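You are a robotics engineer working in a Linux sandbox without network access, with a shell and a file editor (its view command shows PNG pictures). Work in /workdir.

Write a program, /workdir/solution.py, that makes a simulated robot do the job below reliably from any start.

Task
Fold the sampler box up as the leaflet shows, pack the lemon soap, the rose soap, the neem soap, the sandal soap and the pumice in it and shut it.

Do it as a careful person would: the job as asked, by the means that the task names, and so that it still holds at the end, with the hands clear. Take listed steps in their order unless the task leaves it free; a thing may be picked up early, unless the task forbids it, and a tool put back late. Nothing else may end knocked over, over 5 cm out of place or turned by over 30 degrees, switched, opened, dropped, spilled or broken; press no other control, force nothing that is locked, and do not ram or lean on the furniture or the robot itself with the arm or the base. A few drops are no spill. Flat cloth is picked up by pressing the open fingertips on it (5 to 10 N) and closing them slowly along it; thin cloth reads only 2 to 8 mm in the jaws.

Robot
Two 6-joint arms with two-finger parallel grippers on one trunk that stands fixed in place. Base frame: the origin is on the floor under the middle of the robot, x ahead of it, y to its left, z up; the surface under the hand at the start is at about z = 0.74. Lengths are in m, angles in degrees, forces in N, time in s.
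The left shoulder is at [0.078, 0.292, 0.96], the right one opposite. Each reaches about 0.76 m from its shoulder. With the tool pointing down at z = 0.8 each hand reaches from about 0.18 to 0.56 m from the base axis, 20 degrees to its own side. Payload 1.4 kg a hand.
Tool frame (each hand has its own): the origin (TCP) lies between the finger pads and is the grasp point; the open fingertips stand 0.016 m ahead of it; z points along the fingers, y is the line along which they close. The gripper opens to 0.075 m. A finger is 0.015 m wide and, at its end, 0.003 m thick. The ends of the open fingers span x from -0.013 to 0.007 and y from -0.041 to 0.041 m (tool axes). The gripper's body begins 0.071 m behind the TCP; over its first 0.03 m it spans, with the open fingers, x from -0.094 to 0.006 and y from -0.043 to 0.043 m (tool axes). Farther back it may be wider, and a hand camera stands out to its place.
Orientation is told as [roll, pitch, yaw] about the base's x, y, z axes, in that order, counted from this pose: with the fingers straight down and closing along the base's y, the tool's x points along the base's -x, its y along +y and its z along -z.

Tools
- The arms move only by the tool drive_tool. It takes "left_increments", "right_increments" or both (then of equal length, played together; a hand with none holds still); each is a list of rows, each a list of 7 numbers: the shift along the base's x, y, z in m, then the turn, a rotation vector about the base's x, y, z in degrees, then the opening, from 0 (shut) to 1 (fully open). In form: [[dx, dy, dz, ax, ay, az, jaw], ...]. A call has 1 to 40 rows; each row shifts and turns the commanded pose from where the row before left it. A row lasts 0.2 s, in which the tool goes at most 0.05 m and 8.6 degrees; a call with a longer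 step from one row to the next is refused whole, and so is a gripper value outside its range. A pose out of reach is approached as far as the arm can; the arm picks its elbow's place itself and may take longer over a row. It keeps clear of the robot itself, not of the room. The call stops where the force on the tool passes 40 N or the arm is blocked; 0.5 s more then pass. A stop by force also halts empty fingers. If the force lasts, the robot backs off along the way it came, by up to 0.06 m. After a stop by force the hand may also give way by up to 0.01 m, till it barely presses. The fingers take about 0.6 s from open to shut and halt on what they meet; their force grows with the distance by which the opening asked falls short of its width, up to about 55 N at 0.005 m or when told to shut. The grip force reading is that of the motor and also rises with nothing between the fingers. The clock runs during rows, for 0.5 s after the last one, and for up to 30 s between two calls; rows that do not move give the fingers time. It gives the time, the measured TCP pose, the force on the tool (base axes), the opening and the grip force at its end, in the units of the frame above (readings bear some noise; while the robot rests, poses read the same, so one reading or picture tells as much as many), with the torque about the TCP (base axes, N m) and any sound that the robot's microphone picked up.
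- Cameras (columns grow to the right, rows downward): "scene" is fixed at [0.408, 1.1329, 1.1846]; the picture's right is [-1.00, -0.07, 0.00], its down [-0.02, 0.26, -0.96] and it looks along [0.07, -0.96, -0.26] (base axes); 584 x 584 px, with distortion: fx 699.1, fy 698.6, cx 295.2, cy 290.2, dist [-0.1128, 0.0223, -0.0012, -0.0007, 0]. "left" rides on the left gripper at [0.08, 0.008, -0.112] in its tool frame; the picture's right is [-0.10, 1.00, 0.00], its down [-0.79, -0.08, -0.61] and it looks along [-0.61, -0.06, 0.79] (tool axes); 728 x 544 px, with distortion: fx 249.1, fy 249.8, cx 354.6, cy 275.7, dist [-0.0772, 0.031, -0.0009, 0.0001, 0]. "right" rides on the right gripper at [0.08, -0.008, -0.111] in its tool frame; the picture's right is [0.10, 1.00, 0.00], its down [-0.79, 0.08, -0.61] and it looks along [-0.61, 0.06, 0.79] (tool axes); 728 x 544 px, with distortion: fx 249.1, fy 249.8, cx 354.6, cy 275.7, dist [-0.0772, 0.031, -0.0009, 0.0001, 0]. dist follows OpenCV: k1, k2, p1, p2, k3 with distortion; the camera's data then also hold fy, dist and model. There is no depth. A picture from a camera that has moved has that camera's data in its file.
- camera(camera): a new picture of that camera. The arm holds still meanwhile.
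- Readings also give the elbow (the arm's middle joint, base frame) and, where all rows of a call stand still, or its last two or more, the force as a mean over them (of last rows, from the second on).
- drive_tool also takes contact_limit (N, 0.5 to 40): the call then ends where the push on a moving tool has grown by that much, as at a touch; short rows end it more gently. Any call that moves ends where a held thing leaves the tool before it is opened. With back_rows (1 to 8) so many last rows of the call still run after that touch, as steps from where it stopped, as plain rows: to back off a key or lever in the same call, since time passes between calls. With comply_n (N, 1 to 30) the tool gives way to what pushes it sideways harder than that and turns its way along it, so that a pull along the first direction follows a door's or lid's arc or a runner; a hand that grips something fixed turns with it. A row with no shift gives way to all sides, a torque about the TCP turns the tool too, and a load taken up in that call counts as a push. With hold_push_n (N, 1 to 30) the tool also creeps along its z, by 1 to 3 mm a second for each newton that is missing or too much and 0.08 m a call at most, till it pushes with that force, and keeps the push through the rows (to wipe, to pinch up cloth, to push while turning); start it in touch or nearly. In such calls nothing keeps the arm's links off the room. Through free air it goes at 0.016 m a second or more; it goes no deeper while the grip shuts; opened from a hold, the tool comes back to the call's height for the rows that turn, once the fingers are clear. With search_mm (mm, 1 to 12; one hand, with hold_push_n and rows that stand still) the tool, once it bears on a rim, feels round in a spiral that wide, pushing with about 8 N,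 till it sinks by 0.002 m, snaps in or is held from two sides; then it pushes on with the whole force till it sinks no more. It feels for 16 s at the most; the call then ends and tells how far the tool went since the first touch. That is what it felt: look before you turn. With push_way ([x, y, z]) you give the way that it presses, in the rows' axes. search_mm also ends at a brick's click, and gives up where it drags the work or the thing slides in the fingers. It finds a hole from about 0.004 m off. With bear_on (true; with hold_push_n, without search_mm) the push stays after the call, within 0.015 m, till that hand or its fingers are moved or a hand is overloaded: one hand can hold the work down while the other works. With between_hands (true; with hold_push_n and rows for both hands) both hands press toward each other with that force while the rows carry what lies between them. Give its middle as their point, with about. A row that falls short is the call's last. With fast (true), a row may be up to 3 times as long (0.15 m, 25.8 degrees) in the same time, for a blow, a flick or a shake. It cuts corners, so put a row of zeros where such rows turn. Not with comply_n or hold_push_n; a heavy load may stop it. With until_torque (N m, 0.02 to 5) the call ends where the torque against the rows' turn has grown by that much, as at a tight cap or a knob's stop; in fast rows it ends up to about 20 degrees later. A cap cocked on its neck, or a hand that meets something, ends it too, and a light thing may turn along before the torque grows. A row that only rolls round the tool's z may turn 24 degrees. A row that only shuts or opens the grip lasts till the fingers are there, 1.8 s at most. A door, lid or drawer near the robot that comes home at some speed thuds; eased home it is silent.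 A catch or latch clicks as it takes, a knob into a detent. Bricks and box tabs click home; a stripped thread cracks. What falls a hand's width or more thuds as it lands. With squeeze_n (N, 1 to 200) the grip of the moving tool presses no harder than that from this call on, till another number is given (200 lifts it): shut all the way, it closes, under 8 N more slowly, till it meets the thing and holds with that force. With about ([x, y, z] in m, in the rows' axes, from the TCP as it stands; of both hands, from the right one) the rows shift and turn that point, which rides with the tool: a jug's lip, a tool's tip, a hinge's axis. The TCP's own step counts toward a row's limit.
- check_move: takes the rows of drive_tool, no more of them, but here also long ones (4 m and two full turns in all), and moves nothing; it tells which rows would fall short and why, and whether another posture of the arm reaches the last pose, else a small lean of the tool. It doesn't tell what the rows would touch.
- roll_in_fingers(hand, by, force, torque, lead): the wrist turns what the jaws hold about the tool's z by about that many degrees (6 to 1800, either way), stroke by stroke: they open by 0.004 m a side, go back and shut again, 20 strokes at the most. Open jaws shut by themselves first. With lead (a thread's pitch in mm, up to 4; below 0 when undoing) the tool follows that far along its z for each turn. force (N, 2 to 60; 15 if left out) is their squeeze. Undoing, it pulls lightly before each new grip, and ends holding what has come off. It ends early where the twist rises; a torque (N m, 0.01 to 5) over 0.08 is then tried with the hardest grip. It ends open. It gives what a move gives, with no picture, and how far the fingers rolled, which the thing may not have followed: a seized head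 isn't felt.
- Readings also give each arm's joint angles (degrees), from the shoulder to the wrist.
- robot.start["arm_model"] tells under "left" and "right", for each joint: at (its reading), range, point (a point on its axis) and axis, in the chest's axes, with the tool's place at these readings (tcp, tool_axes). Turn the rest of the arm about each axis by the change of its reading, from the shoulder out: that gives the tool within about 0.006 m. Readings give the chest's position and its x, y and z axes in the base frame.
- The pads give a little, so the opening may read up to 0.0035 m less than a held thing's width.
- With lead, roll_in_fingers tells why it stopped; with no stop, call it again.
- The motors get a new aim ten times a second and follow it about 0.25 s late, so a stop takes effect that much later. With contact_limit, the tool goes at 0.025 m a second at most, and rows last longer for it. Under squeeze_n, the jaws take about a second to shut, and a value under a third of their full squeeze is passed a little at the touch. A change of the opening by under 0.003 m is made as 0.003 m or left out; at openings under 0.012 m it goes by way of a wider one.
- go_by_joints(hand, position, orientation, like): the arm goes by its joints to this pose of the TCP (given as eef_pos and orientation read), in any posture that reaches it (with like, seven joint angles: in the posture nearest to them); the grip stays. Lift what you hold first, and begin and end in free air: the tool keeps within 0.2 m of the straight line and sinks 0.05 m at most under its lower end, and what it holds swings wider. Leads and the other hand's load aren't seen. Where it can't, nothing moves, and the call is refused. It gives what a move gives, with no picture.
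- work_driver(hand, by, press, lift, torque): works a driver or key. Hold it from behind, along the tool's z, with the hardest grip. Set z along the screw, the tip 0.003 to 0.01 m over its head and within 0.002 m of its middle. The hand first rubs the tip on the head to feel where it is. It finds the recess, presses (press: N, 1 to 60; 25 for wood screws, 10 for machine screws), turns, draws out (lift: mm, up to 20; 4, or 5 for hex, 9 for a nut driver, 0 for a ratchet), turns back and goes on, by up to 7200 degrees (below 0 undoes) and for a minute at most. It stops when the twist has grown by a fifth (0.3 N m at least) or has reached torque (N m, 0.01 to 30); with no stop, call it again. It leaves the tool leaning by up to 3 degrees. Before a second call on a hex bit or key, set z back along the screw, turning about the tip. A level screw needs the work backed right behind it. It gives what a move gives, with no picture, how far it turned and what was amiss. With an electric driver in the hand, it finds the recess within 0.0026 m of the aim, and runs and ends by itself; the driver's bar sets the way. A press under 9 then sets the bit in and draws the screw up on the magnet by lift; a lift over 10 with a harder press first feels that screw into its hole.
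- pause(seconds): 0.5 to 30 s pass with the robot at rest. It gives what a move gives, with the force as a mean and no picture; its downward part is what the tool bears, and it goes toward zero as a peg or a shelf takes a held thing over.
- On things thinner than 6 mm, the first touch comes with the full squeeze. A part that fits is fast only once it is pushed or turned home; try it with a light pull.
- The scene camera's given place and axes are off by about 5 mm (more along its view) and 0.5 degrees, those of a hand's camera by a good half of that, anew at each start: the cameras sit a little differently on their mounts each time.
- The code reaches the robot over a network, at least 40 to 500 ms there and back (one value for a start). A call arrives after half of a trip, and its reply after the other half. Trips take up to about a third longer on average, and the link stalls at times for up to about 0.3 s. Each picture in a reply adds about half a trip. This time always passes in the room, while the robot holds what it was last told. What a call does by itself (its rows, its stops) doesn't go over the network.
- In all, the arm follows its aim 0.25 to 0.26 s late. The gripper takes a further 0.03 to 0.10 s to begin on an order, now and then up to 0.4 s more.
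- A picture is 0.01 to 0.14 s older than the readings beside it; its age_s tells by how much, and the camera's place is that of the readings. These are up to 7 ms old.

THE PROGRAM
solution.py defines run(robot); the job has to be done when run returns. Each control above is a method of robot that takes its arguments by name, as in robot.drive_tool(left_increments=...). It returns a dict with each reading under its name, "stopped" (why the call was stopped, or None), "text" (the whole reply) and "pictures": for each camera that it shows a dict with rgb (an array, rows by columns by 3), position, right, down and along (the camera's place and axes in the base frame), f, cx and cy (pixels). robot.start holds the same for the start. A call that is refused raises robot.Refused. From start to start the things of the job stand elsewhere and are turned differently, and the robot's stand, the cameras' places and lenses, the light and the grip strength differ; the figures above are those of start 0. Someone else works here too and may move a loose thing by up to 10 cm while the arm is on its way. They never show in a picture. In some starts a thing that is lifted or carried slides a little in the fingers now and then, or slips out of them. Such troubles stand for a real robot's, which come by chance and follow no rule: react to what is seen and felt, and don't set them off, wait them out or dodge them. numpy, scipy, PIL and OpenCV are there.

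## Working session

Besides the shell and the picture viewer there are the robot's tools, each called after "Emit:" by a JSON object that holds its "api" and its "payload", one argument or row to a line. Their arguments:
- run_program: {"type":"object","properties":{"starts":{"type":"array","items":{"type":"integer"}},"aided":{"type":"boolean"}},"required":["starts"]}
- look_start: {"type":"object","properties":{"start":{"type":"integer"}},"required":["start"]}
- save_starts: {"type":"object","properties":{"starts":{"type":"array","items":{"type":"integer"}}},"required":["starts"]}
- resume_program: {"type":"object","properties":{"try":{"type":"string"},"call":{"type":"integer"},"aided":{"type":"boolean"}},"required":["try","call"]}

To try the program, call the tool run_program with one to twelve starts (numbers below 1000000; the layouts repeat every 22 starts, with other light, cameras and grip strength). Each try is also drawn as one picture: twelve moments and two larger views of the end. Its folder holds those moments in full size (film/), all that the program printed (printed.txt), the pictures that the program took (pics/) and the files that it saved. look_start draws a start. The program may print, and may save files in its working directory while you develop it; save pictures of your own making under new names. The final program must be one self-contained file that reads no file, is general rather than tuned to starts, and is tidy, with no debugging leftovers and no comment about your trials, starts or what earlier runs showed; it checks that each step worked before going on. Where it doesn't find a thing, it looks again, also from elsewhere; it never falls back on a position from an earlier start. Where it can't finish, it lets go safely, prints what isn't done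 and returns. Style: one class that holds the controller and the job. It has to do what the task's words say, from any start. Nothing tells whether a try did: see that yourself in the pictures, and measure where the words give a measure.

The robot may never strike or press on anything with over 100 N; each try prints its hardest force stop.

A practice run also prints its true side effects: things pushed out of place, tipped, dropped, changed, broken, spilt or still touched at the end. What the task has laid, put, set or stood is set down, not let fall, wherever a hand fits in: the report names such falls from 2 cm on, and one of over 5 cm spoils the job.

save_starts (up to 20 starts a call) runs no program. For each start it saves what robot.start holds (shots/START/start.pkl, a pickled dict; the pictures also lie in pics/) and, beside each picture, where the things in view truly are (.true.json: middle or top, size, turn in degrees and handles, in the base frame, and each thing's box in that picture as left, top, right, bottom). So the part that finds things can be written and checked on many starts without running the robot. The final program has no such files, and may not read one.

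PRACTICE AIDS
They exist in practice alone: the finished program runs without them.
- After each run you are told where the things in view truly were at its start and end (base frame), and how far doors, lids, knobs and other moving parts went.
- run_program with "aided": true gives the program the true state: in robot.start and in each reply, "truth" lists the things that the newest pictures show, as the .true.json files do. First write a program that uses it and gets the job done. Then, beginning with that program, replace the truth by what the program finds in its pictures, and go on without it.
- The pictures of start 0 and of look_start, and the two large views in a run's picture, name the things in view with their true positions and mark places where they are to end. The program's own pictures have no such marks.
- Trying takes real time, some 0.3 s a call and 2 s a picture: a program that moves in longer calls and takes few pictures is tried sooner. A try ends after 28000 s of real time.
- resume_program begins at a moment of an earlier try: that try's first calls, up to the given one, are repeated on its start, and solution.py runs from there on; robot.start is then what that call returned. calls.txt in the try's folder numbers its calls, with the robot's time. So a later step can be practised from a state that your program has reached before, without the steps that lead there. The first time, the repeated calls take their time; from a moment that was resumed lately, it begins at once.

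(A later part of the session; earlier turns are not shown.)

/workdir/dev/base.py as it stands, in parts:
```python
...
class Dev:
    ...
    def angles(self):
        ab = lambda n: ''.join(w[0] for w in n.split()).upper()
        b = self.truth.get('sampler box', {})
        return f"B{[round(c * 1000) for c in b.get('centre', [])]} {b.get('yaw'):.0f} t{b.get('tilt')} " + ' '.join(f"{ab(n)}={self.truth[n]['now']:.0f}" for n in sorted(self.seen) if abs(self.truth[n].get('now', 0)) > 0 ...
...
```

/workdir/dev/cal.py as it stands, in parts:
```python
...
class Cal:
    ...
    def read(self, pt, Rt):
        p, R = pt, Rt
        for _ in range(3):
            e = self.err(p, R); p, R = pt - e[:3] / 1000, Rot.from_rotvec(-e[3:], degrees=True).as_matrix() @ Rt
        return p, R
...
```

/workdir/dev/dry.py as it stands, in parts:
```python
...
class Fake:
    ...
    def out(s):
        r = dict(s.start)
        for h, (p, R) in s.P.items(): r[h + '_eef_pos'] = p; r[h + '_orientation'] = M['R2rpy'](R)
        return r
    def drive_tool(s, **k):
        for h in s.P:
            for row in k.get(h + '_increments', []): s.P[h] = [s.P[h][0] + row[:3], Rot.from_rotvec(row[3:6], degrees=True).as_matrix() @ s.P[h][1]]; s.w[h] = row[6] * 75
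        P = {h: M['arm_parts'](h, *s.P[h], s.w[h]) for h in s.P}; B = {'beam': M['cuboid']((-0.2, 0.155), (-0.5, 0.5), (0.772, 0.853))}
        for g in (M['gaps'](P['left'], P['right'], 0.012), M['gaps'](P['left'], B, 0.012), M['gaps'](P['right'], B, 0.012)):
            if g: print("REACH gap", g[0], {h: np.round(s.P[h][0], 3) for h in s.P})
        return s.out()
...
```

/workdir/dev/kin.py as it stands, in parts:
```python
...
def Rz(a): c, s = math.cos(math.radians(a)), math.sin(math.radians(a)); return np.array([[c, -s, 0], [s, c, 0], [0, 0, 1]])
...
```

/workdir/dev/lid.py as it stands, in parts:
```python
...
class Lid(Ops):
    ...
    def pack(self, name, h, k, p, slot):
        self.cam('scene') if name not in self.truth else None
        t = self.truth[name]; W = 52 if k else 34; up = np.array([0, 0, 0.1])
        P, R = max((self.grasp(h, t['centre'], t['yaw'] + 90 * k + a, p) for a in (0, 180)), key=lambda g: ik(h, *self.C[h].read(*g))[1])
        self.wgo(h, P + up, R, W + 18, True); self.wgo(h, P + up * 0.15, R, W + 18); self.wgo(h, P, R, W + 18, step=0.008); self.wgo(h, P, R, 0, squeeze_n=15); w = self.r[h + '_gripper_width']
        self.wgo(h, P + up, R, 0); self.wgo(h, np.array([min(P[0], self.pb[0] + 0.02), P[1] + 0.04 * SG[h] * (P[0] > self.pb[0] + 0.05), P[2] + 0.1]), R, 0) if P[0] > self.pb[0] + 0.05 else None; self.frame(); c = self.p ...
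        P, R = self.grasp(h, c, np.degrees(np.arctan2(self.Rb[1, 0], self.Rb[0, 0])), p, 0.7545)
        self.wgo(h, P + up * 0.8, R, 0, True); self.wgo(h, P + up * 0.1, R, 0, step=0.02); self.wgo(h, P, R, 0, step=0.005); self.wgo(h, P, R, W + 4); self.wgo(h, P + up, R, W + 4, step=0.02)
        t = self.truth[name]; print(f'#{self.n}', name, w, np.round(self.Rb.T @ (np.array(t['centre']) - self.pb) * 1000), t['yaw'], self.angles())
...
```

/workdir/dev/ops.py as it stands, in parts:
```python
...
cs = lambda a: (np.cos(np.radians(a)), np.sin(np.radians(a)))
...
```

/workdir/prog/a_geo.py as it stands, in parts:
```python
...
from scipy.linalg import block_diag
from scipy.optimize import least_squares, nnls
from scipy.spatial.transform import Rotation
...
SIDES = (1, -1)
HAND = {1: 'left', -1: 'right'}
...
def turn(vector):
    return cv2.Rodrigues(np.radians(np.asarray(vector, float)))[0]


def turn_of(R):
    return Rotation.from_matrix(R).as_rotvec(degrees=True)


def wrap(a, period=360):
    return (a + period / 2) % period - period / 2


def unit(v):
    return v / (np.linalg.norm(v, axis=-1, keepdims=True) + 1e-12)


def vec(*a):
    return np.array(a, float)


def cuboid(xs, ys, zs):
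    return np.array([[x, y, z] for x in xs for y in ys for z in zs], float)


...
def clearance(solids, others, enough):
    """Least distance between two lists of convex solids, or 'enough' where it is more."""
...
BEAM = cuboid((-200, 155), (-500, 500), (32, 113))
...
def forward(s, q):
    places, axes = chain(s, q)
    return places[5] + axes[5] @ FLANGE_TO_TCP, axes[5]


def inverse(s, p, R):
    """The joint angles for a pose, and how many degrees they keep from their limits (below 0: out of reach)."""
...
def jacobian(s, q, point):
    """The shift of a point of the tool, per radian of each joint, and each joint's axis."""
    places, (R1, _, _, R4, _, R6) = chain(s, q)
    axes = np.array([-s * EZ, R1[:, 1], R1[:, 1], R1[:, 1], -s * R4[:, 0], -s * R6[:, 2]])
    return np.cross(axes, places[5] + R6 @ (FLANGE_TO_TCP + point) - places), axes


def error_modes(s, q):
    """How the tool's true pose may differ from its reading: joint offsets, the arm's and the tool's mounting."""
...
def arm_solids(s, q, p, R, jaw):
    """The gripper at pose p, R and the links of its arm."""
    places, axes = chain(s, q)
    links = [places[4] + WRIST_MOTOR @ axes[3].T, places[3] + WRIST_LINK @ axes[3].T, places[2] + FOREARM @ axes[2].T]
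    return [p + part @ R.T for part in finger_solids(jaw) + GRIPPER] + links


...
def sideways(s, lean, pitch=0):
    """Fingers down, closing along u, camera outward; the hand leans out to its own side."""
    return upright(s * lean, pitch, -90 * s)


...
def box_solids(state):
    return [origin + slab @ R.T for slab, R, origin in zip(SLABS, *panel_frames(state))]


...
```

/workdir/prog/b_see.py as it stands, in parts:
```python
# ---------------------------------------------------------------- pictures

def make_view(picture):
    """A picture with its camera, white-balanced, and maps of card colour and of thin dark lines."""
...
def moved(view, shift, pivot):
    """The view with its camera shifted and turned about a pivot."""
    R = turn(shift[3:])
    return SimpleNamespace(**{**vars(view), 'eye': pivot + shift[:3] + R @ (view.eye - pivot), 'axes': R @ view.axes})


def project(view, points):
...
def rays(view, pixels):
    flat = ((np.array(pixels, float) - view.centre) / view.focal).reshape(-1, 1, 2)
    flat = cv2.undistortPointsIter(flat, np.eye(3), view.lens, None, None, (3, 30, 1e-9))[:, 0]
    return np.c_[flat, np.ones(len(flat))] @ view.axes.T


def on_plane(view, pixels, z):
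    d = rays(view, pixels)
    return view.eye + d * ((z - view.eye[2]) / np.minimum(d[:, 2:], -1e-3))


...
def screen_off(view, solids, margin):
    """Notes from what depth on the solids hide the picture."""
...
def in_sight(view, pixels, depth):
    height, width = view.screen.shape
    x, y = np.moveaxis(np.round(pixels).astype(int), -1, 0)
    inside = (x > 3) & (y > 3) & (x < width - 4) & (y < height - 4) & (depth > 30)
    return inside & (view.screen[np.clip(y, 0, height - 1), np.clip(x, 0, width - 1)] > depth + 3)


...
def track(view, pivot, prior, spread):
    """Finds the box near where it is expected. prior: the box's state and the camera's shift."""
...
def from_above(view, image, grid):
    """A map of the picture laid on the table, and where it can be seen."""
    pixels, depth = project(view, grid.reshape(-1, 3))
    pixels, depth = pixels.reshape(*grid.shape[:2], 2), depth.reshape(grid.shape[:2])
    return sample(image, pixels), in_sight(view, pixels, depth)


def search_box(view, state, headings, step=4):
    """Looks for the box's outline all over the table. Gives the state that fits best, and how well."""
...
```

```bash
cd /workdir
cat > prog/c_find.py <<'E'
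def find_fingertips(view, p, R, jaw):
    """Where the camera sees the open fingertips, less where they should be, in the tool's axes; or None."""
    pixels = []
    for s in SIDES:
        x, y = project(view, (p + R @ vec(4, s * (jaw / 2 + 1), 16))[None])[0][0].astype(int) - (22, 20)
        patch = cv2.resize(view.grey[y:y + 50, x:x + 44], None, fx=4, fy=4, interpolation=cv2.INTER_CUBIC)
        finger, ground = np.percentile(patch[-30:], 10), min(np.median(patch[:30]), np.percentile(patch[:120], 40))
        labels = cv2.connectedComponents((patch < (finger + ground) / 2).astype(np.uint8))[1]
        label = np.bincount(labels[-1][labels[-1] > 0], minlength=1).argmax()
        ys, xs = np.nonzero(labels == label)
        if label == 0 or ys.min() < 8 or ground - finger < 25 or np.ptp(xs[ys < ys.min() + 12]) > 34:
            return None
        pixels.append((x + (xs[ys < ys.min() + 8].mean() + 0.5) / 4 - 0.5, y + ys.min() / 4 - 0.5))
    a, b = rays(view, pixels)
    far = np.linalg.lstsq(np.c_[a, -b], R[:, 1] * (jaw + 3.5), rcond=None)[0]
    return R.T @ (view.eye + (a * far[0] + b * far[1]) / 2 - p) - vec(5.6, 0, 15.5)


def find_table_edge(view, y, limit):
    """The x of the table's near edge, if it lies short of limit: the strongest straight step up in brightness."""
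    grid = np.stack(np.broadcast_arrays(np.arange(120, limit, 2)[:, None], np.arange(y - 260, y + 260, 4), 0), 2)
    light, seen = from_above(view, np.log(view.grey + 10), grid)
    plain = seen & (from_above(view, np.hypot(view.warm, view.leafy), grid)[0] < 0.05)
    both = plain[6:] & plain[:-6]
    step = (np.minimum(np.abs(light[6:] - light[:-6]), 0.15) * both).sum(1) / np.maximum(both.sum(1), 25)
    return grid[step.argmax() + 3, 0, 0] if step.max() > 0.06 else None


# hue, how far the hue may stray, least and greatest saturation
SOAPS = {'lemon soap': (21, 11, 0.2, 0.6), 'rose soap': (-44, 11, 0.085, 0.25), 'neem soap': (88, 20, 0.1, 0.4),
         'sandal soap': (-6, 9, 0.26, 0.55), 'pumice': (-127, 20, 0.09, 0.3)}
SOAP_SIZE = vec(52, 34, 18)
COMPASS = np.array([cs(a) for a in range(0, 360, 15)]).T


def soap_corners(soap):
    x, y, z = soap.size / 2
    return soap.place + cuboid((-x, x), (-y, y), (-z, z)) @ Rz(soap.yaw).T


def fit_soap(view, outline, size, floor):
    """The block of this size whose picture has this outline."""
    extent = (outline @ COMPASS).max(0) + 0.5

    def soap(x):
        return SimpleNamespace(place=vec(x[0], x[1], floor + size[2] / 2), yaw=wrap(x[2], 180), size=size - 0.8)

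    def misses(x):
        return (project(view, soap_corners(soap(x)))[0] @ COMPASS).max(0) - extent

    x, y, _ = middle = on_plane(view, [(outline.min(0) + outline.max(0)) / 2], floor + size[2] / 2)[0]
    start = min(([x, y, yaw] for yaw in range(0, 180, 15)), key=lambda guess: misses(guess).std())
    fit = least_squares(misses, start, loss='soft_l1', max_nfev=12)
    found = soap(fit.x)
    found.size, found.range = size, np.linalg.norm(middle - view.eye)
    found.miss = np.sqrt(np.mean(fit.fun ** 2)) / (0.9 + 0.9 * view.focal[0] / found.range)
    return found


def colour_mask(view, name):
    hue, stray, least, most = SOAPS[name]
    saturation = np.hypot(view.warm, 1.155 * view.leafy)
    off = wrap(np.degrees(np.arctan2(1.155 * view.leafy, view.warm)) - hue)
    return ((np.abs(off) < stray) & (saturation > least) & (saturation < most) & (view.grey > 15)).astype(np.uint8)


def find_soap(view, name, floor=0):
    """The soap of this name, told by its colour, its size and its pale label; or None."""
    mask = cv2.morphologyEx(colour_mask(view, name), cv2.MORPH_CLOSE, np.ones((3, 3)))
    found = []
    for outline in cv2.findContours(mask, cv2.RETR_EXTERNAL, cv2.CHAIN_APPROX_SIMPLE)[0]:
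        hull = cv2.convexHull(outline)
        outline = hull[:, 0].astype(float)
        place = on_plane(view, [outline.mean(0)], floor + 9)[0]
        span = np.ptp(outline, axis=0).max() * np.linalg.norm(place - view.eye) / view.focal[0]
        if not (25 < span < 170 and 100 < place[0] < 850 and abs(place[1]) < 560 and cv2.contourArea(hull) > 60):
            continue
        inside = cv2.erode(cv2.fillConvexPoly(np.zeros_like(mask), hull, 1), np.ones((3, 3))) > 0
        pale = (np.hypot(view.warm[inside], view.leafy[inside]) < 0.6 * SOAPS[name][2] + 0.03).mean()
        rim = outline + 3 * unit(outline - outline.mean(0))
        if pale > 0.06 and in_sight(view, rim, project(view, place[None])[1]).all():
            soap = fit_soap(view, outline, SOAP_SIZE, floor)
            if soap.miss > 1:
                soap = min(soap, fit_soap(view, outline, SOAP_SIZE[[0, 2, 1]], floor), key=lambda s: s.miss)
            found.append(soap)
    return min((soap for soap in found if soap.miss < 1.6), key=lambda soap: soap.miss, default=None)


E
cat > prog/d_ctl.py <<'E'
# ---------------------------------------------------------------- the robot and the job

# Where a point of the tool is to go, in the box's axes, and the force with which it is to push there.
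Way = namedtuple('Way', 'place axes jaw point push', defaults=(PAD, None))
# A pose of the tool in the terms of the robot's readings.
Goal = namedtuple('Goal', 'p R jaw')
CAMERA_MODES = {0: slice(20, 26), 1: slice(26, 43), -1: slice(43, 60)}
LOCAL_ERROR = vec(2, 2, 1.5, 0.25, 0.25, 0.25)
PLAY = vec(0.5, 0.5, 0.4, 0.15, 0.15, 0.12)


def likeness(a, b):
    """How alike the arm's local errors are at two sets of joint angles."""
    return np.exp(-0.5 * ((np.array(a)[:, None] - np.array(b)) ** 2).sum(2) / 25 ** 2)


def shifted(way, x=0, y=0, z=0):
    return way._replace(place=way.place + vec(x, y, z), push=None)


def backed(way, by):
    return shifted(way, *(-by * way.axes[:, 2]))


class BoxFolder:
    """Keeps one joint estimate of the box's pose and folds and of the arms' and cameras' errors, and works by it."""

    def __init__(self, robot):
        self.robot, self.reading = robot, robot.start
        self.goal = {s: Goal(*self.read_pose(s), min(75, self.width(s))) for s in SIDES}
        self.state = np.r_[400, np.zeros(59)]
        self.spread = np.diag(np.r_[np.ones(6), np.full(14, 0.5), 5, 5, 5, 0.5, 0.5, 0.5, np.ones(34)] ** 2)
        self.visited = {s: SimpleNamespace(q=[], columns=[], whiten=None) for s in SIDES}
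        self.mounts = {s: [] for s in SIDES}
        self.origin, self.axes = vec(400, 0, 0), np.eye(3)
        self.soaps, self.packed, self.held = {}, {}, {}
        self.table_edge = None

    # ------------------------------------------------------------ readings and estimates

    def call(self, tool, **arguments):
        reply = getattr(self.robot, tool)(**arguments)
        if tool != 'camera':
            self.reading = reply
        return reply

    def read_pose(self, s):
        R = Rotation.from_euler('xyz', self.reading[HAND[s] + '_orientation'], degrees=True).as_matrix()
        return np.array(self.reading[HAND[s] + '_eef_pos']) * 1000 - TABLE, R @ DOWN

    def width(self, s):
        return self.reading[HAND[s] + '_gripper_width'] * 1000

    def error_map(self, s, q):
        """The matrix that gives a tool's pose error from the state, and the share of it that no picture has told."""
        M = np.zeros((6, len(self.state)))
        M[:, CAMERA_MODES[s]] = error_modes(s, q)
        visited = self.visited[s]
        if not visited.q:
            return M, 1.0
        weights = visited.whiten @ likeness(visited.q, [q])[:, 0]
        M[:, visited.columns] = np.kron(weights, np.diag(LOCAL_ERROR))
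        return M, max(0, 1 - weights @ weights)

    def visit(self, s, q):
        """Adds the local error at a new posture to the state."""
        if self.error_map(s, q)[1] > 0.08:
            visited = self.visited[s]
            visited.q.append(q)
            visited.columns += range(len(self.state), len(self.state) + 6)
            visited.whiten = np.linalg.inv(np.linalg.cholesky(likeness(visited.q, visited.q)))
            self.state, self.spread = np.r_[self.state, np.zeros(6)], block_diag(self.spread, np.eye(6))

    def true_pose(self, s, p, R):
        error = self.error_map(s, inverse(s, p, R)[0])[0] @ self.state
        return p + error[:3], turn(error[3:]) @ R

    def tip(self, s, point=PAD):
        """Where a point of the tool is, in the box's axes."""
        p, R = self.true_pose(s, *self.read_pose(s))
        return self.axes.T @ (p + R @ point - self.origin)

    def arm(self, s, q=None, jaw=None):
        q = inverse(s, *self.read_pose(s))[0] if q is None else q
        return arm_solids(s, q, *self.true_pose(s, *forward(s, q)), self.width(s) if jaw is None else jaw)

    def angle(self, *fold):
        return self.state[5 + FOLDS.index(fold if len(fold) > 1 else fold[0])]

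    def sure(self, *fold):
        i = 5 + FOLDS.index(fold if len(fold) > 1 else fold[0])
        return self.spread[i, i] < 16.1

    def reset(self, i, value, sigma):
        self.state[i], self.spread[i], self.spread[:, i] = value, 0, 0
        self.spread[i, i] = sigma ** 2

    def expect(self, fold, angle, sigma):
        self.reset(5 + FOLDS.index(fold), angle, sigma)

    def doubt(self, shift=3, heading=2, lean=0.4):
        """The box has been touched: it lies on the table, about where it was."""
        for i, sigma in ((0, shift), (1, shift), (5, heading)):
            self.spread[i, i] += sigma ** 2
        for i, sigma in ((2, lean), (3, lean), (4, lean)):
            self.reset(i, 0, sigma)

    def reframe(self):
        self.origin, self.axes = self.state[:3] * (1, 1, 0), Rz(self.state[5])

    # ------------------------------------------------------------ looking

    def picture(self, s):
        """A new picture of a hand's camera, or of the scene camera (s = 0), with what is known of its error."""
        name = HAND.get(s, 'scene')
        view = make_view(self.call('camera', camera=name)['pictures'][name])
        view.pivot, view.noise = view.eye, 0.3 * PLAY
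        view.errors = np.eye(len(self.state))[CAMERA_MODES[0]]
        if s:
            view.pivot, R = self.read_pose(s)
            if self.width(s) > 70 and len(self.mounts[s]) < 9:
                offset = find_fingertips(view, view.pivot, R, self.width(s))
                self.mounts[s] += [offset] if offset is not None and np.abs(offset).max() < 12 else []
            if self.mounts[s]:
                view.eye = view.eye - R @ np.median(self.mounts[s], 0)
            q = inverse(s, view.pivot, R)[0]
            self.visit(s, q)
            view.errors, untold = self.error_map(s, q)
            view.noise = np.sqrt(PLAY ** 2 + untold * LOCAL_ERROR ** 2)
        aimed = self.aimed(view)
        screen_off(aimed, [BEAM], 8)
        for hand in SIDES:
            solids = self.arm(hand)
            margin = 1 if hand == s else 6 if len(self.visited[hand].q) > 2 else 20
            screen_off(aimed, solids[:-5] if hand == s else solids, margin)
        return view

    def aimed(self, view):
        return moved(view, view.errors @ self.state[:view.errors.shape[1]], view.pivot)

    def learn(self, view):
        """Takes in what a picture tells of the box. False where the box isn't where it was expected."""
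        G = np.vstack([np.eye(20, len(self.state)), view.errors])
        prior, spread = G @ self.state, G @ self.spread @ G.T + np.diag(np.r_[np.full(20, 0.02), view.noise] ** 2)
        fit, information, hits, shown = track(view, view.pivot, prior, spread)
        stiffness = np.linalg.inv(spread)
        view.hits, view.shown, view.surprise = hits, shown, (fit - prior) @ stiffness @ (fit - prior)
        if hits.sum() < 20 or hits.sum() < 0.7 * shown.sum() or view.surprise > 90:
            return False
        gain = self.spread @ G.T @ stiffness
        self.state = self.state + gain @ (fit - prior)
        self.spread = self.spread - gain @ (spread - np.linalg.inv(information)) @ gain.T
        self.spread = (self.spread + self.spread.T) / 2
        return True

    def recover(self, view, headings):
        """Looks for the box all over a picture, as after someone has moved it."""
        before = self.state.copy(), self.spread.copy()
        found, score = search_box(self.aimed(view), self.state, headings)
        if score > 0.2:
            for i, sigma in enumerate((10, 12, 0.5, 0.5, 0.5, 4)):
                self.reset(i, found[i], sigma)
            if self.learn(view) and view.hits.sum() > 40:
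                return True
        self.state, self.spread = before
        return False

    def look(self, s):
        """Updates the estimate from a new picture, and gives that picture if the box was found in it."""
        view = self.picture(s)
        if self.learn(view) or self.recover(view, self.state[5] + np.arange(-42, 43, 6)):
            self.reframe()
            return view
        return None

    # ------------------------------------------------------------ moving

    def aim(self, s, way):
        """The goal that takes a hand to a way point."""
        if isinstance(way, Goal):
            return way
        wanted = self.axes @ way.axes
        place = self.origin + self.axes @ np.array(way.place, float) - wanted @ way.point
        p, R = place, wanted
        for _ in range(3):
            error = self.error_map(s, inverse(s, p, R)[0])[0] @ self.state
            p, R = place - error[:3], turn(-error[3:]) @ wanted
        return self.pushing(s, Goal(p, R, way.jaw), way.push, way.point)

    def pushing(self, s, goal, force, point=PAD):
        """The goal beyond this one at which the soft joints exert a force (in the box's axes) there."""
        q, margin = inverse(s, goal.p, goal.R)
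        if force is None or margin < -10:
            return goal
        give = jacobian(s, q, point)[0] @ (self.axes @ np.array(force, float)) / JOINT_STIFFNESS
        return Goal(*forward(s, q + np.degrees(give)), goal.jaw)

    def reachable(self, s, way):
        return inverse(s, *self.aim(s, way)[:2])[1]

    def move(self, paths, step=30, swing=7, **options):
        """Takes the hands along their paths together, in rows of at most step mm and swing degrees."""
        paths = {s: [self.aim(s, way) for way in ways] for s, ways in paths.items()}
        rows, at = {s: [] for s in paths}, {s: self.goal[s] for s in paths}
        for i in range(max(map(len, paths.values()))):
            to = {s: path[min(i, len(path) - 1)] for s, path in paths.items()}
            legs = {s: np.r_[to[s].p - at[s].p, turn_of(to[s].R @ at[s].R.T)] for s in paths}
            count = max(math.ceil(max(np.linalg.norm(leg[:3]) / step, np.linalg.norm(leg[3:]) / swing, 0.5))
                        for leg in legs.values())
            for s, leg in legs.items():
                jaws = np.clip(np.linspace(at[s].jaw, to[s].jaw, count + 1)[1:] / 75, 0, 1)
                rows[s] += [np.r_[leg[:3] / 1000 / count, leg[3:] / count, jaw].tolist() for jaw in jaws]
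            at = to
        for first in range(0, len(next(iter(rows.values()))), 40):
            reply = self.call('drive_tool', **{HAND[s] + '_increments': rows[s][first:first + 40] for s in rows},
                              **options)
            short = [s for s in paths if reply['stopped'] or f'{HAND[s]} hand out of reach' in reply['text']]
            if short:
                break
        self.goal.update(at)
        for s in short:
            self.goal[s] = Goal(*self.read_pose(s), at[s].jaw)
        if reply['stopped']:
            raise RuntimeError(reply['stopped'])
        if any(np.linalg.norm(self.goal[s].p - at[s].p) > 10 for s in short):
            raise RuntimeError('a hand could not reach its place')

    def pause(self, seconds):
        self.call('pause', seconds=seconds)

    def rise(self, s, by, jaw=None):
        goal = self.goal[s]
        self.move({s: [Goal(goal.p + by * EZ, goal.R, goal.jaw if jaw is None else jaw)]})

    def room(self, s, q, jaw, obstacles):
        """How much nearer than wanted a hand at q comes to the box, the robot or what stands on the table."""
        solids = self.arm(s, q, jaw)
        as_read = arm_solids(s, q, *forward(s, q), jaw)
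        load = [cuboid((-32, 32), (-32, 32), (-12, 18)) + solids[0].mean(0) - 8 * EZ] if s in self.held else []
        return vec(clearance(solids + load, obstacles.box, 15), clearance(solids, obstacles.arm, 25),
                   clearance(as_read, obstacles.robot, 18), min(45, *(solid[:, 2].min() for solid in solids + load)))

    def plan(self, s, goal):
        """Joint angles along a path to the goal that keeps clear of everything."""
        other = inverse(-s, *self.read_pose(-s))[0]
        obstacles = SimpleNamespace(box=box_solids(self.state), arm=self.arm(-s) + [BEAM],
                                    robot=arm_solids(-s, other, *forward(-s, other), self.width(-s)) + [BEAM])
        jaw, ends = max(goal.jaw, self.width(s)), [self.goal[s], goal]
        start, end = [inverse(s, e.p, e.R)[0] for e in ends]
        wanted = np.minimum(self.room(s, start, jaw, obstacles), self.room(s, end, jaw, obstacles)) - 2
        lack = {}

        def leg(a, b):
            far = np.linalg.norm(forward(s, a)[0] - forward(s, b)[0])
            return np.linspace(a, b, 2 + int(max(np.abs(b - a).max() / 7, far / 40)))[1:]

        def lack_on(a, b):
            if (*a, *b) not in lack:
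                lack[(*a, *b)] = max((wanted - self.room(s, q, jaw, obstacles)).max()
                                     for q in np.linspace(a, b, 2 * len(leg(a, b)) + 1)[1:])
            return lack[(*a, *b)]

        vias = []
        for e in ends:
            ways = [45 * EZ, -50 * e.R[:, 2], 100 * EZ, vec(0, s * 90, 30), vec(0, s * 140, 90), vec(-40, s * 60, 90)]
            vias.append([q for q, margin in (inverse(s, e.p + way, e.R) for way in ways) if margin > 1])
        routes = [[]] + [[q] for q in vias[0] + vias[1]] + [[a, b] for a in vias[0] for b in vias[1]]
        routes = [list(zip([start] + route, route + [end])) for route in routes]
        routes.sort(key=lambda route: sum(len(leg(a, b)) for a, b in route))
        best = next((route for route in routes if all(lack_on(a, b) <= 0 for a, b in route)), None)
        best = best or min(routes, key=lambda route: max(lack_on(a, b) for a, b in route))
        return [q for a, b in best for q in leg(a, b)]

    def travel(self, s, way):
        """Takes a hand through free air to a way point, and lets it come to rest."""
        goal = self.aim(s, way)
        if inverse(s, goal.p, goal.R)[1] < -2:
            raise RuntimeError('a place is out of reach')
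        self.move({s: [Goal(*forward(s, q), goal.jaw) for q in self.plan(s, goal)] + [goal]}, step=48, swing=8.4)

    def park(self, s):
        """Takes a hand out of the way, to its own side."""
        self.travel(s, Goal(vec(300, self.origin[1] / 2 + s * 250, 150), sideways(s, 20), self.goal[s].jaw))

E
cat > /tmp/t.py <<'E'
for f in ('a_geo','b_see','c_find'): exec(open(f'/workdir/prog/{f}.py').read())
import time,pickle
np.set_printoptions(precision=0,suppress=True,linewidth=200)
L=pickle.load(open('dev/layouts.pkl','rb'))
for n in list(range(26))+[33,44,46]:
    st=pickle.load(open(f'shots/{n}/start.pkl','rb')); v=make_view(st['pictures']['scene'])
    screen_off(v,[BEAM],8)
    for s in SIDES:
        q=np.delete(st[HAND[s]+'_joint angles'],2); screen_off(v,arm_solids(s,q,*forward(s,q),75),20)
    b=L[n%22]['sampler box']; t=time.time(); out=f"{n} edge {find_table_edge(v,b['centre'][1]*1000,b['centre'][0]*1000-70)} "
    for k in SOAPS:
        s=find_soap(v,k); tr=L[n%22].get(k)
        out+=' | '+(k[0]+' none' if s is None else f"{k[0]} {np.round(s.place[:2]-np.array(tr['centre'][:2])*1000) if tr else s.place} {wrap(s.yaw-tr['yaw'],180) if tr else 0:.0f} m{s.miss:.1f}{'S' if s.size[2]>20 else ''}")
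    print(out,'%.2f'%(time.time()-t))
E
python3 /tmp/t.py
```

```text
0 edge 264.0  | l [2. 2.] -6 m1.5 | r [0. 2.] 6 m1.5 | n [2. 1.] -8 m1.5 | s none | p [1. 2.] -6 m1.3 0.11
1 edge 208.0  | l none | r none | n [  4. -17.] -4 m1.5 | s none | p [  4. -18.] 3 m1.2 0.08
2 edge 154.0  | l [ -7. -10.] -6 m1.1 | r [ -7. -25.] 10 m0.7 | n [ -9. -11.] 3 m0.9 | s none | p [ -5. -10.] 4 m1.3 0.07
3 edge 258.0  | l none | r none | n none | s none | p none 0.07
4 edge 266.0  | l [ 2. 22.] 17 m1.2 | r none | n [ 5. 27.] 7 m1.1 | s none | p [ 8. 27.] -9 m0.9 0.09
5 edge 156.0  | l [-2. -4.] -9 m1.6 | r [ -5. -21.] -12 m0.6 | n [-7. -6.] -8 m1.2 | s none | p [-5. -8.] -4 m1.4 0.09
6 edge 260.0  | l [ 1. -8.] 5 m1.5 | r [-2. -8.] -3 m0.8 | n [  1. -12.] -12 m0.9 | s none | p [ -1. -17.] -8 m1.1 0.09
7 edge 212.0  | l none | r [2. 5.] -27 m1.0 | n none | s none | p [2. 6.] 14 m1.5 0.10
8 edge 262.0  | l none | r none | n none | s none | p [-4. -3.] -20 m1.5 0.10
9 edge 210.0  | l [4. 7.] 16 m1.1 | r none | n [3. 6.] -8 m1.0 | s none | p [4. 7.] -7 m1.4 0.11
10 edge 174.0  | l none | r [-2. 14.] -7 m1.5 | n none | s none | p none 0.10
11 edge 174.0  | l none | r none | n none | s none | p none 0.09
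12 edge 262.0  | l none | r [-2. 11.] 12 m0.9 | n [1. 5.] -6 m1.5 | s none | p [1. 5.] -8 m1.4 0.09
13 edge 212.0  | l none | r none | n [  0. -19.] 7 m1.5 | s none | p [  2. -20.] -5 m1.5 0.09
14 edge 262.0  | l none | r [0. 0.] 4 m1.4 | n [1. 3.] -14 m1.0 | s none | p [-0.  7.] 13 m1.1 0.10
15 edge 154.0  | l none | r [-0.  7.] 6 m1.2 | n [-9. 11.] 6 m1.3 | s none | p none 0.10
16 edge 208.0  | l [-1.  2.] -13 m1.5 | r none | n [-1.  2.] -7 m1.2 | s none | p none 0.11
17 edge 254.0  | l none | r none | n [-2. 13.] -10 m1.5 | s none | p none 0.08
18 edge 168.0  | l [4. 9.] -3 m1.5 | r none | n none | s none | p none 0.07
19 edge 174.0  | l [15.  7.] -11 m1.1 | r [ 9. -0.] -2 m0.7 | n [16.  6.] 8 m0.7 | s none | p [13.  3.] -17 m0.9 0.08
20 edge 158.0  | l none | r [-1.  1.] 1 m1.5 | n [-2. -2.] 9 m1.1 | s none | p none 0.08
21 edge 316.0  | l [ 3. 14.] 16 m0.9 | r [5. 8.] 4 m1.4 | n [ 3. 19.] 4 m1.4 | s none | p [ 6. 22.] 9 m0.7 0.10
22 edge 272.0  | l none | r none | n none | s none | p none 0.09
23 edge 196.0  | l none | r none | n none | s none | p [-13. -11.] -2 m1.5 0.10
24 edge 182.0  | l none | r none | n none | s none | p none 0.09
25 edge 248.0  | l none | r [-8. 18.] 0 m1.0 | n none | s [-0. 24.] -22 m1.5 | p none 0.07
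33 edge 290.0  | l none | r none | n none | s none | p none 0.09
44 edge 256.0  | l [-6. 30.] -18 m1.1 | r none | n [ 4. 49.] 9 m0.9 | s none | p [-2. 39.] -11 m0.8 0.08
46 edge 254.0  | l none | r [-6. 20.] 16 m1.0 | n none | s none | p [-3.  7.] 7 m1.5 0.08
```

```bash
cd /workdir; cat > /tmp/t.py <<'E'
for f in ('a_geo','b_see','c_find'): exec(open(f'/workdir/prog/{f}.py').read())
import time,pickle
L=pickle.load(open('dev/layouts.pkl','rb')); rows=[]
for n in (3,8,11,20):
    st=pickle.load(open(f'shots/{n}/start.pkl','rb')); pic=st['pictures']['scene']; v=make_view(pic); row=[]
    for k in SOAPS:
        tr=L[n][k]; s=SimpleNamespace(place=np.array(tr['centre'])*1000-TABLE,yaw=tr['yaw'],size=SOAP_SIZE)
        x,y=project(v,s.place[None])[0][0].astype(int); x0,y0=max(0,x-30),max(0,y-22)
        im=cv2.resize(pic['rgb'][y0:y0+44,x0:x0+60,::-1],(360,264),interpolation=cv2.INTER_NEAREST).copy()
        m=cv2.resize(colour_mask(v,k)[y0:y0+44,x0:x0+60],(360,264),interpolation=cv2.INTER_NEAREST)
        cv2.drawContours(im,cv2.findContours(m,cv2.RETR_LIST,1)[0],-1,(255,255,0),1)
        cv2.polylines(im,[cv2.convexHull(((project(v,soap_corners(s))[0]-(x0,y0)+0.5)*6).astype(np.int32))],True,(0,0,255),1)
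        row.append(im)
    rows.append(np.hstack(row))
cv2.imwrite('v/a.png',np.vstack(rows))
E
python3 /tmp/t.py
```

```text
(no output)
```

View /workdir/v/a.png

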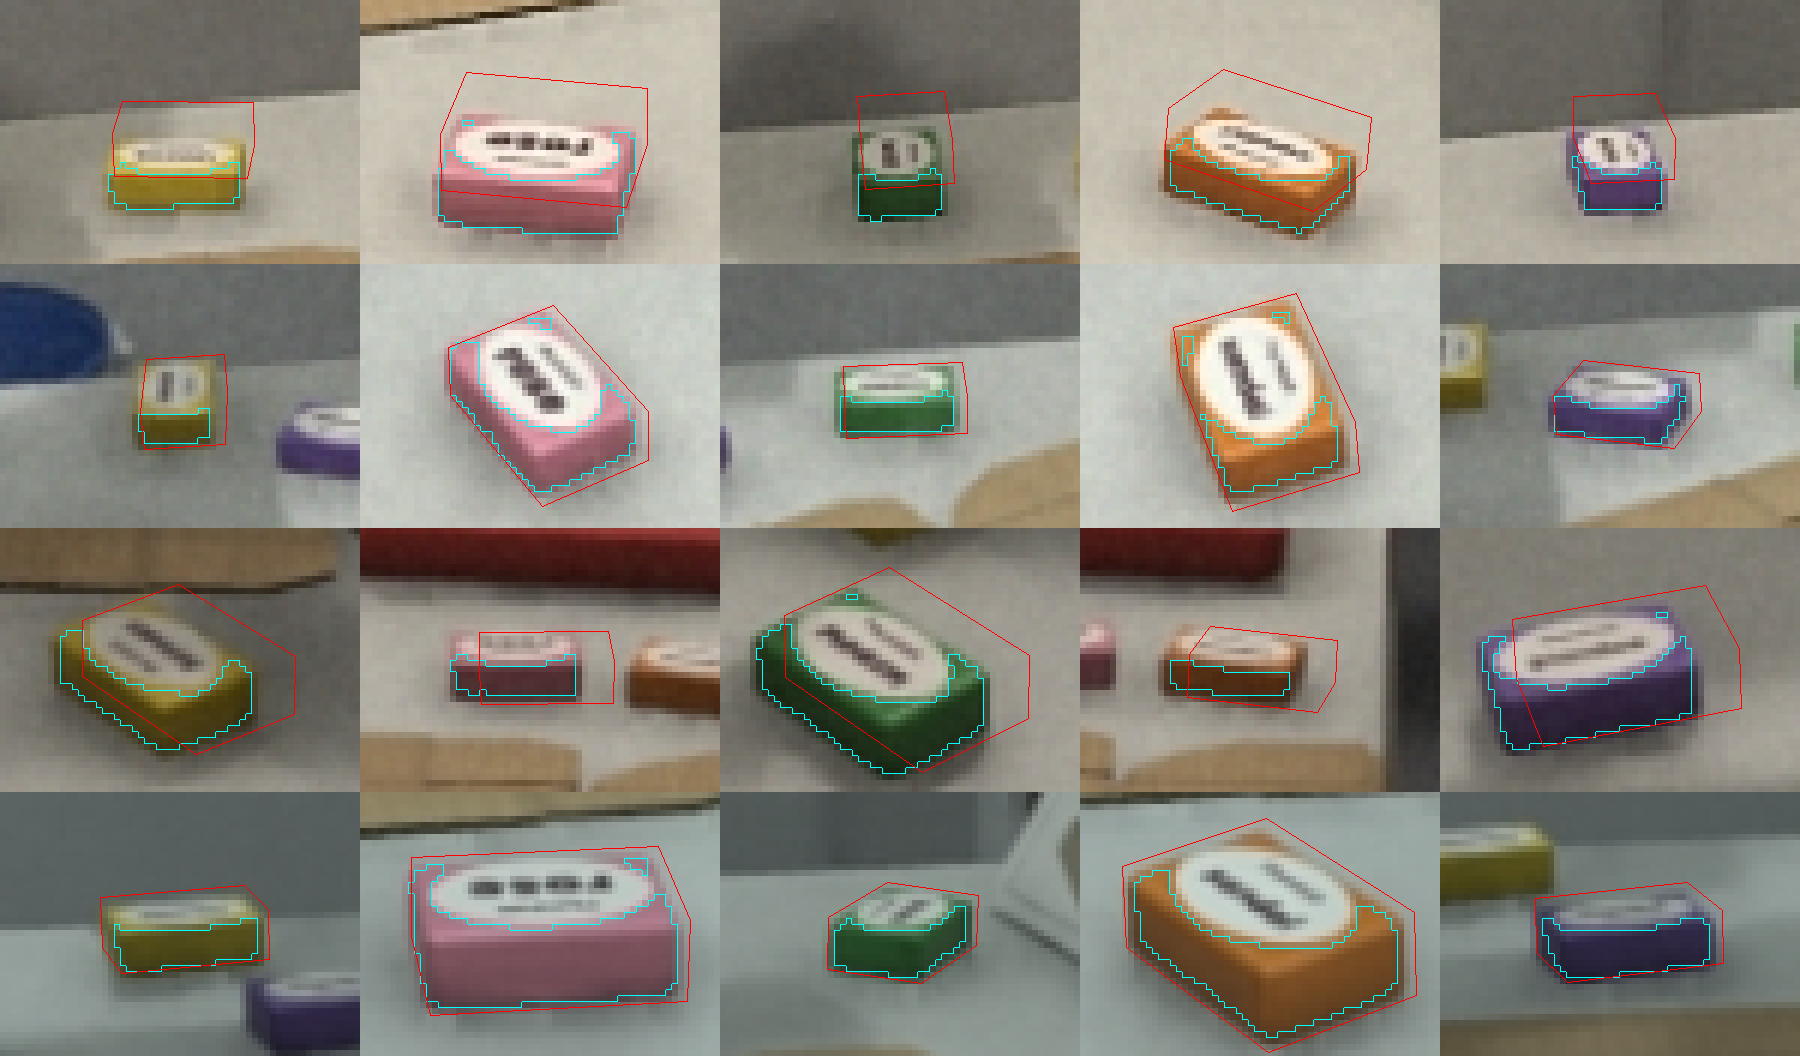

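```bash
cd /workdir; python3 - <<'E'
s=open('prog/c_find.py').read()
i=s.index('# hue, how far')
s=s[:i]+'''# each soap's hue, how far that may stray, and its saturation
SOAPS = {'lemon soap': (22, 9, 0.33), 'rose soap': (-46, 11, 0.15), 'neem soap': (88, 22, 0.2),
         'sandal soap': (-8, 6, 0.35), 'pumice': (-127, 22, 0.16)}
SOAP_SIZE = vec(52, 34, 18)
LABEL = np.array([[0.43 * cs(a)[0], 0.41 * cs(a)[1], 0.5] for a in range(0, 360, 20)])
BLOCK = cuboid(*[(-0.5, 0.5)] * 3)


def soap_corners(soap):
    return soap.place + (BLOCK * soap.size) @ Rz(soap.yaw).T


def colour_map(view, name):
    """How much each pixel has a soap's colour."""
    hue, stray, typical = SOAPS[name]
    saturation = np.hypot(view.warm, 1.155 * view.leafy) / typical
    off = np.abs(wrap(np.degrees(np.arctan2(1.155 * view.leafy, view.warm)) - hue))
    return np.clip((stray - off) / 3 + 1, 0, 1) * np.clip((saturation - 0.25) / 0.3, 0, 1) * (saturation < 1.9)


def fit_soap(view, colour, place, size):
    """The block of this size, near this place, whose picture best overlaps the colour."""
    (x, y), depth = [a[0] for a in project(view, place[None])]
    half = int(60 * view.focal[0] / depth) + 4
    corner = np.maximum(0, [int(x) - half, int(y) - half])
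    window = np.s_[corner[1]:int(y) + half, corner[0]:int(x) + half]
    seen = view.screen[window] > depth
    patch = colour[window] * seen
    shape = np.vstack([BLOCK * (size - 1.2), LABEL * size])

    def overlap(guess):
        pixels = project(view, vec(*guess[:2], place[2]) + shape @ Rz(2 * guess[2]).T)[0]
        pixels = np.round((pixels - corner + 0.5) * 48 - 8).astype(np.int32)
        drawn = np.zeros(3 * np.array(patch.shape), np.uint8)
        cv2.fillConvexPoly(drawn, cv2.convexHull(pixels[:8]), 255, cv2.LINE_8, 4)
        if size[2] < 20:
            cv2.fillConvexPoly(drawn, pixels[8:], 0, cv2.LINE_8, 4)
        drawn = cv2.resize(drawn, patch.shape[::-1], interpolation=cv2.INTER_AREA) * seen / 255
        return 1 - np.abs(drawn - patch).sum() / (drawn.sum() + patch.sum() + 1), drawn.sum()

    def improved(guess, step, tries):
        simplex = guess + step * np.vstack([np.zeros(3), np.eye(3)])
        options = dict(initial_simplex=simplex, maxfev=tries, xatol=0.2, fatol=1e-3)
        return minimize(lambda g: -overlap(g)[0], guess, method='Nelder-Mead', options=options)

    rough = min((improved(vec(*place[:2], yaw / 2), 7, 20) for yaw in (0, 45, 90, 135)), key=lambda fit: fit.fun)
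    best = improved(rough.x, 3, 70).x
    soap = SimpleNamespace(place=vec(*best[:2], place[2]), yaw=wrap(2 * best[2], 180), size=size,
                           match=overlap(best)[0], blur=depth / view.focal[0])
    pixels, depths = project(view, soap_corners(soap))
    soap.whole = in_sight(view, pixels, depths).all()
    return soap


def find_soap(view, name, floor=0):
    """The soap of this name, told by its colour, its size and its pale label; or None."""
    colour = colour_map(view, name)
    mask = cv2.morphologyEx((colour > 0.8).astype(np.uint8), cv2.MORPH_OPEN, np.ones((2, 2)))
    found = []
    for outline in cv2.findContours(cv2.dilate(mask, np.ones((3, 3))), cv2.RETR_EXTERNAL, cv2.CHAIN_APPROX_SIMPLE)[0]:
        pixels = outline[:, 0].astype(float)
        place = on_plane(view, [(pixels.min(0) + pixels.max(0)) / 2], floor + 9)[0]
        area = cv2.contourArea(cv2.convexHull(outline))
        true_area = area * ((place - view.eye) @ view.axes[:, 2] / view.focal[0]) ** 2
        if area > 60 and 400 < true_area < 7000 and 100 < place[0] < 850 and abs(place[1]) < 560:
            soap = fit_soap(view, colour, place, SOAP_SIZE)
            if soap.match < 0.8 and soap.blur < 1.2:
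                on_edge = fit_soap(view, colour, on_plane(view, [pixels.mean(0)], floor + 17)[0], SOAP_SIZE[[0, 2, 1]])
                soap = on_edge if on_edge.match > soap.match + 0.08 else soap
            found.append(soap)
    return max((soap for soap in found if soap.match > 0.68), key=lambda soap: soap.match, default=None)


'''
open('prog/c_find.py','w').write(s)
s=open('prog/a_geo.py').read().replace('import least_squares, nnls','import minimize, nnls'); open('prog/a_geo.py','w').write(s)
E
cat > /tmp/t.py <<'E'
for f in ('a_geo','b_see','c_find'): exec(open(f'/workdir/prog/{f}.py').read())
import time,pickle
np.set_printoptions(precision=0,suppress=True,linewidth=200)
L=pickle.load(open('dev/layouts.pkl','rb'))
for n in list(range(26))+[33,44,46]:
    st=pickle.load(open(f'shots/{n}/start.pkl','rb')); v=make_view(st['pictures']['scene'])
    screen_off(v,[BEAM],8)
    for s in SIDES:
        q=np.delete(st[HAND[s]+'_joint angles'],2); screen_off(v,arm_solids(s,q,*forward(s,q),75),20)
    t=time.time(); out=f"{n}"
    for k in SOAPS:
        s=find_soap(v,k); tr=L[n%22].get(k)
        out+=' | '+(k[0]+' NONE' if s is None else "%s %d,%d,%d %.2f"%(k[0],*(s.place[:2]-np.array(tr['centre'][:2])*1000),wrap(s.yaw-tr['yaw'],180),s.match)+'S'*int(s.size[2]>20) if tr else '?')
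    print(out,'%.2f'%(time.time()-t))
E
python3 /tmp/t.py
```

```text
0 | l 1,2,0 0.91 | r 0,1,2 0.91 | n 2,0,-6 0.88 | s -1,5,19 0.87 | p 1,1,-4 0.92 0.15
1 | l 1,-15,0 0.92 | r -6,-22,87 0.95 | n 4,-16,-2 0.87 | s 0,-54,-30 0.87 | p 3,-16,2 0.94 0.14
2 | l -7,-8,-1 0.93 | r -6,-26,2 0.92 | n -8,-10,3 0.91 | s -8,-21,3 0.85 | p -4,-8,2 0.90 0.11
3 | l -9,-32,2 0.91 | r -6,-18,3 0.93 | n -6,-35,-2 0.81 | s -10,-18,0 0.88 | p -12,-31,-4 0.87 0.13
4 | l 2,23,0 0.93 | r 2,10,0 0.95 | n 5,27,4 0.90 | s 6,14,0 0.93 | p 8,26,-4 0.92 0.20
5 | l -2,-3,0 0.93 | r -5,-24,-2 0.94 | n -6,-5,-4 0.90 | s 1,-21,15 0.91 | p -4,-6,-1 0.91 0.13
6 | l 0,-9,2 0.93 | r -2,-9,-2 0.97 | n 1,-10,-7 0.90 | s -4,-11,-3 0.87 | p -2,-18,-5 0.91 0.14
7 | l 0,13,4 0.88 | r 3,2,-14 0.89 | n 1,13,-2 0.84 | s 0,15,12 0.83 | p 1,6,7 0.85 0.14
8 | l -4,0,3 0.82 | r -2,1,0 0.92 | n -3,1,-1 0.82 | s -2,0,-1 0.89 | p -4,0,9 0.86 0.15
9 | l 4,8,0 0.93 | r 1,7,0 0.96 | n 2,7,-6 0.88 | s 3,7,1 0.93 | p 3,7,-4 0.90 0.16
10 | l -1,3,3 0.90 | r -2,16,-9 0.90 | n 0,3,-5 0.87 | s -3,13,37 0.83 | p 0,2,-5 0.89 0.14
11 | l 8,6,-2 0.90 | r 13,-2,0 0.85 | n 7,7,-4 0.87 | s 12,0,17 0.83 | p 8,7,-1 0.90 0.14
12 | l 1,5,-2 0.90 | r -2,10,7 0.93 | n 0,7,-10 0.87 | s 0,10,-2 0.86 | p 0,6,-4 0.91 0.12
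13 | l 0,-17,1 0.92 | r -2,-26,0 0.93 | n 0,-18,4 0.90 | s 0,-26,-3 0.81 | p 2,-19,-3 0.92 0.13
14 | l 2,1,3 0.91 | r 0,0,0 0.95 | n 1,4,-4 0.87 | s 0,0,0 0.91 | p 0,3,9 0.87 0.14
15 | l -6,10,-3 0.88 | r 0,7,0 0.95 | n -8,11,6 0.88 | s -2,6,1 0.92 | p -3,14,2 0.91 0.13
16 | l 0,1,-2 0.91 | r 1,2,0 0.95 | n -1,1,-6 0.89 | s -1,2,2 0.91 | p 0,0,0 0.87 0.17
17 | l -2,11,-9 0.88 | r -3,9,1 0.93 | n -2,16,-9 0.79 | s -3,8,-1 0.88 | p -1,10,-4 0.88 0.17
18 | l 3,10,1 0.91 | r 3,8,0 0.94 | n 2,8,-8 0.87 | s 3,7,0 0.91 | p 2,10,1 0.96 0.14
19 | l 15,5,0 0.93 | r 8,0,0 0.95 | n 15,5,4 0.92 | s 9,0,-1 0.80 | p 12,3,4 0.92 0.14
20 | l 0,-8,-8 0.90 | r -1,0,0 0.95 | n -1,-1,6 0.88 | s 0,-1,-3 0.92 | p -1,-7,-11 0.88 0.13
21 | l 3,15,6 0.93 | r 5,8,1 0.89 | n 3,21,4 0.88 | s 4,7,2 0.93 | p 6,22,6 0.94 0.13
22 | l 7,-8,0 0.93 | r 14,-14,-13 0.89 | n 10,-8,0 0.91 | s 8,-10,-4 0.87 | p 7,-7,0 0.92 0.13
23 | l -13,-13,-1 0.89 | r -8,-8,1 0.92 | n -11,-11,6 0.90 | s -7,-8,2 0.92 | p -14,-11,1 0.92 0.13
24 | l -5,24,1 0.86 | r -10,50,-33 0.81 | n -3,25,-8 0.81 | s -8,45,11 0.78 | p -8,23,6 0.81 0.12
25 | l -10,38,1 0.94 | r -8,17,0 0.96 | n -14,34,3 0.86 | s 0,22,1 0.93 | p -3,41,-1 0.90 0.12
33 | l 3,-5,-1 0.91 | r 6,-10,1 0.91 | n 2,-4,-2 0.88 | s 5,-12,6 0.86 | p 2,-3,-1 0.91 0.12
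44 | l -6,30,4 0.91 | r 0,19,2 0.95 | n 3,48,9 0.92 | s -1,17,3 0.94 | p -1,39,-4 0.92 0.17
46 | l -2,7,0 0.90 | r -5,16,8 0.90 | n 0,5,0 0.84 | s -3,14,7 0.84 | p -4,7,4 0.87 0.13
```

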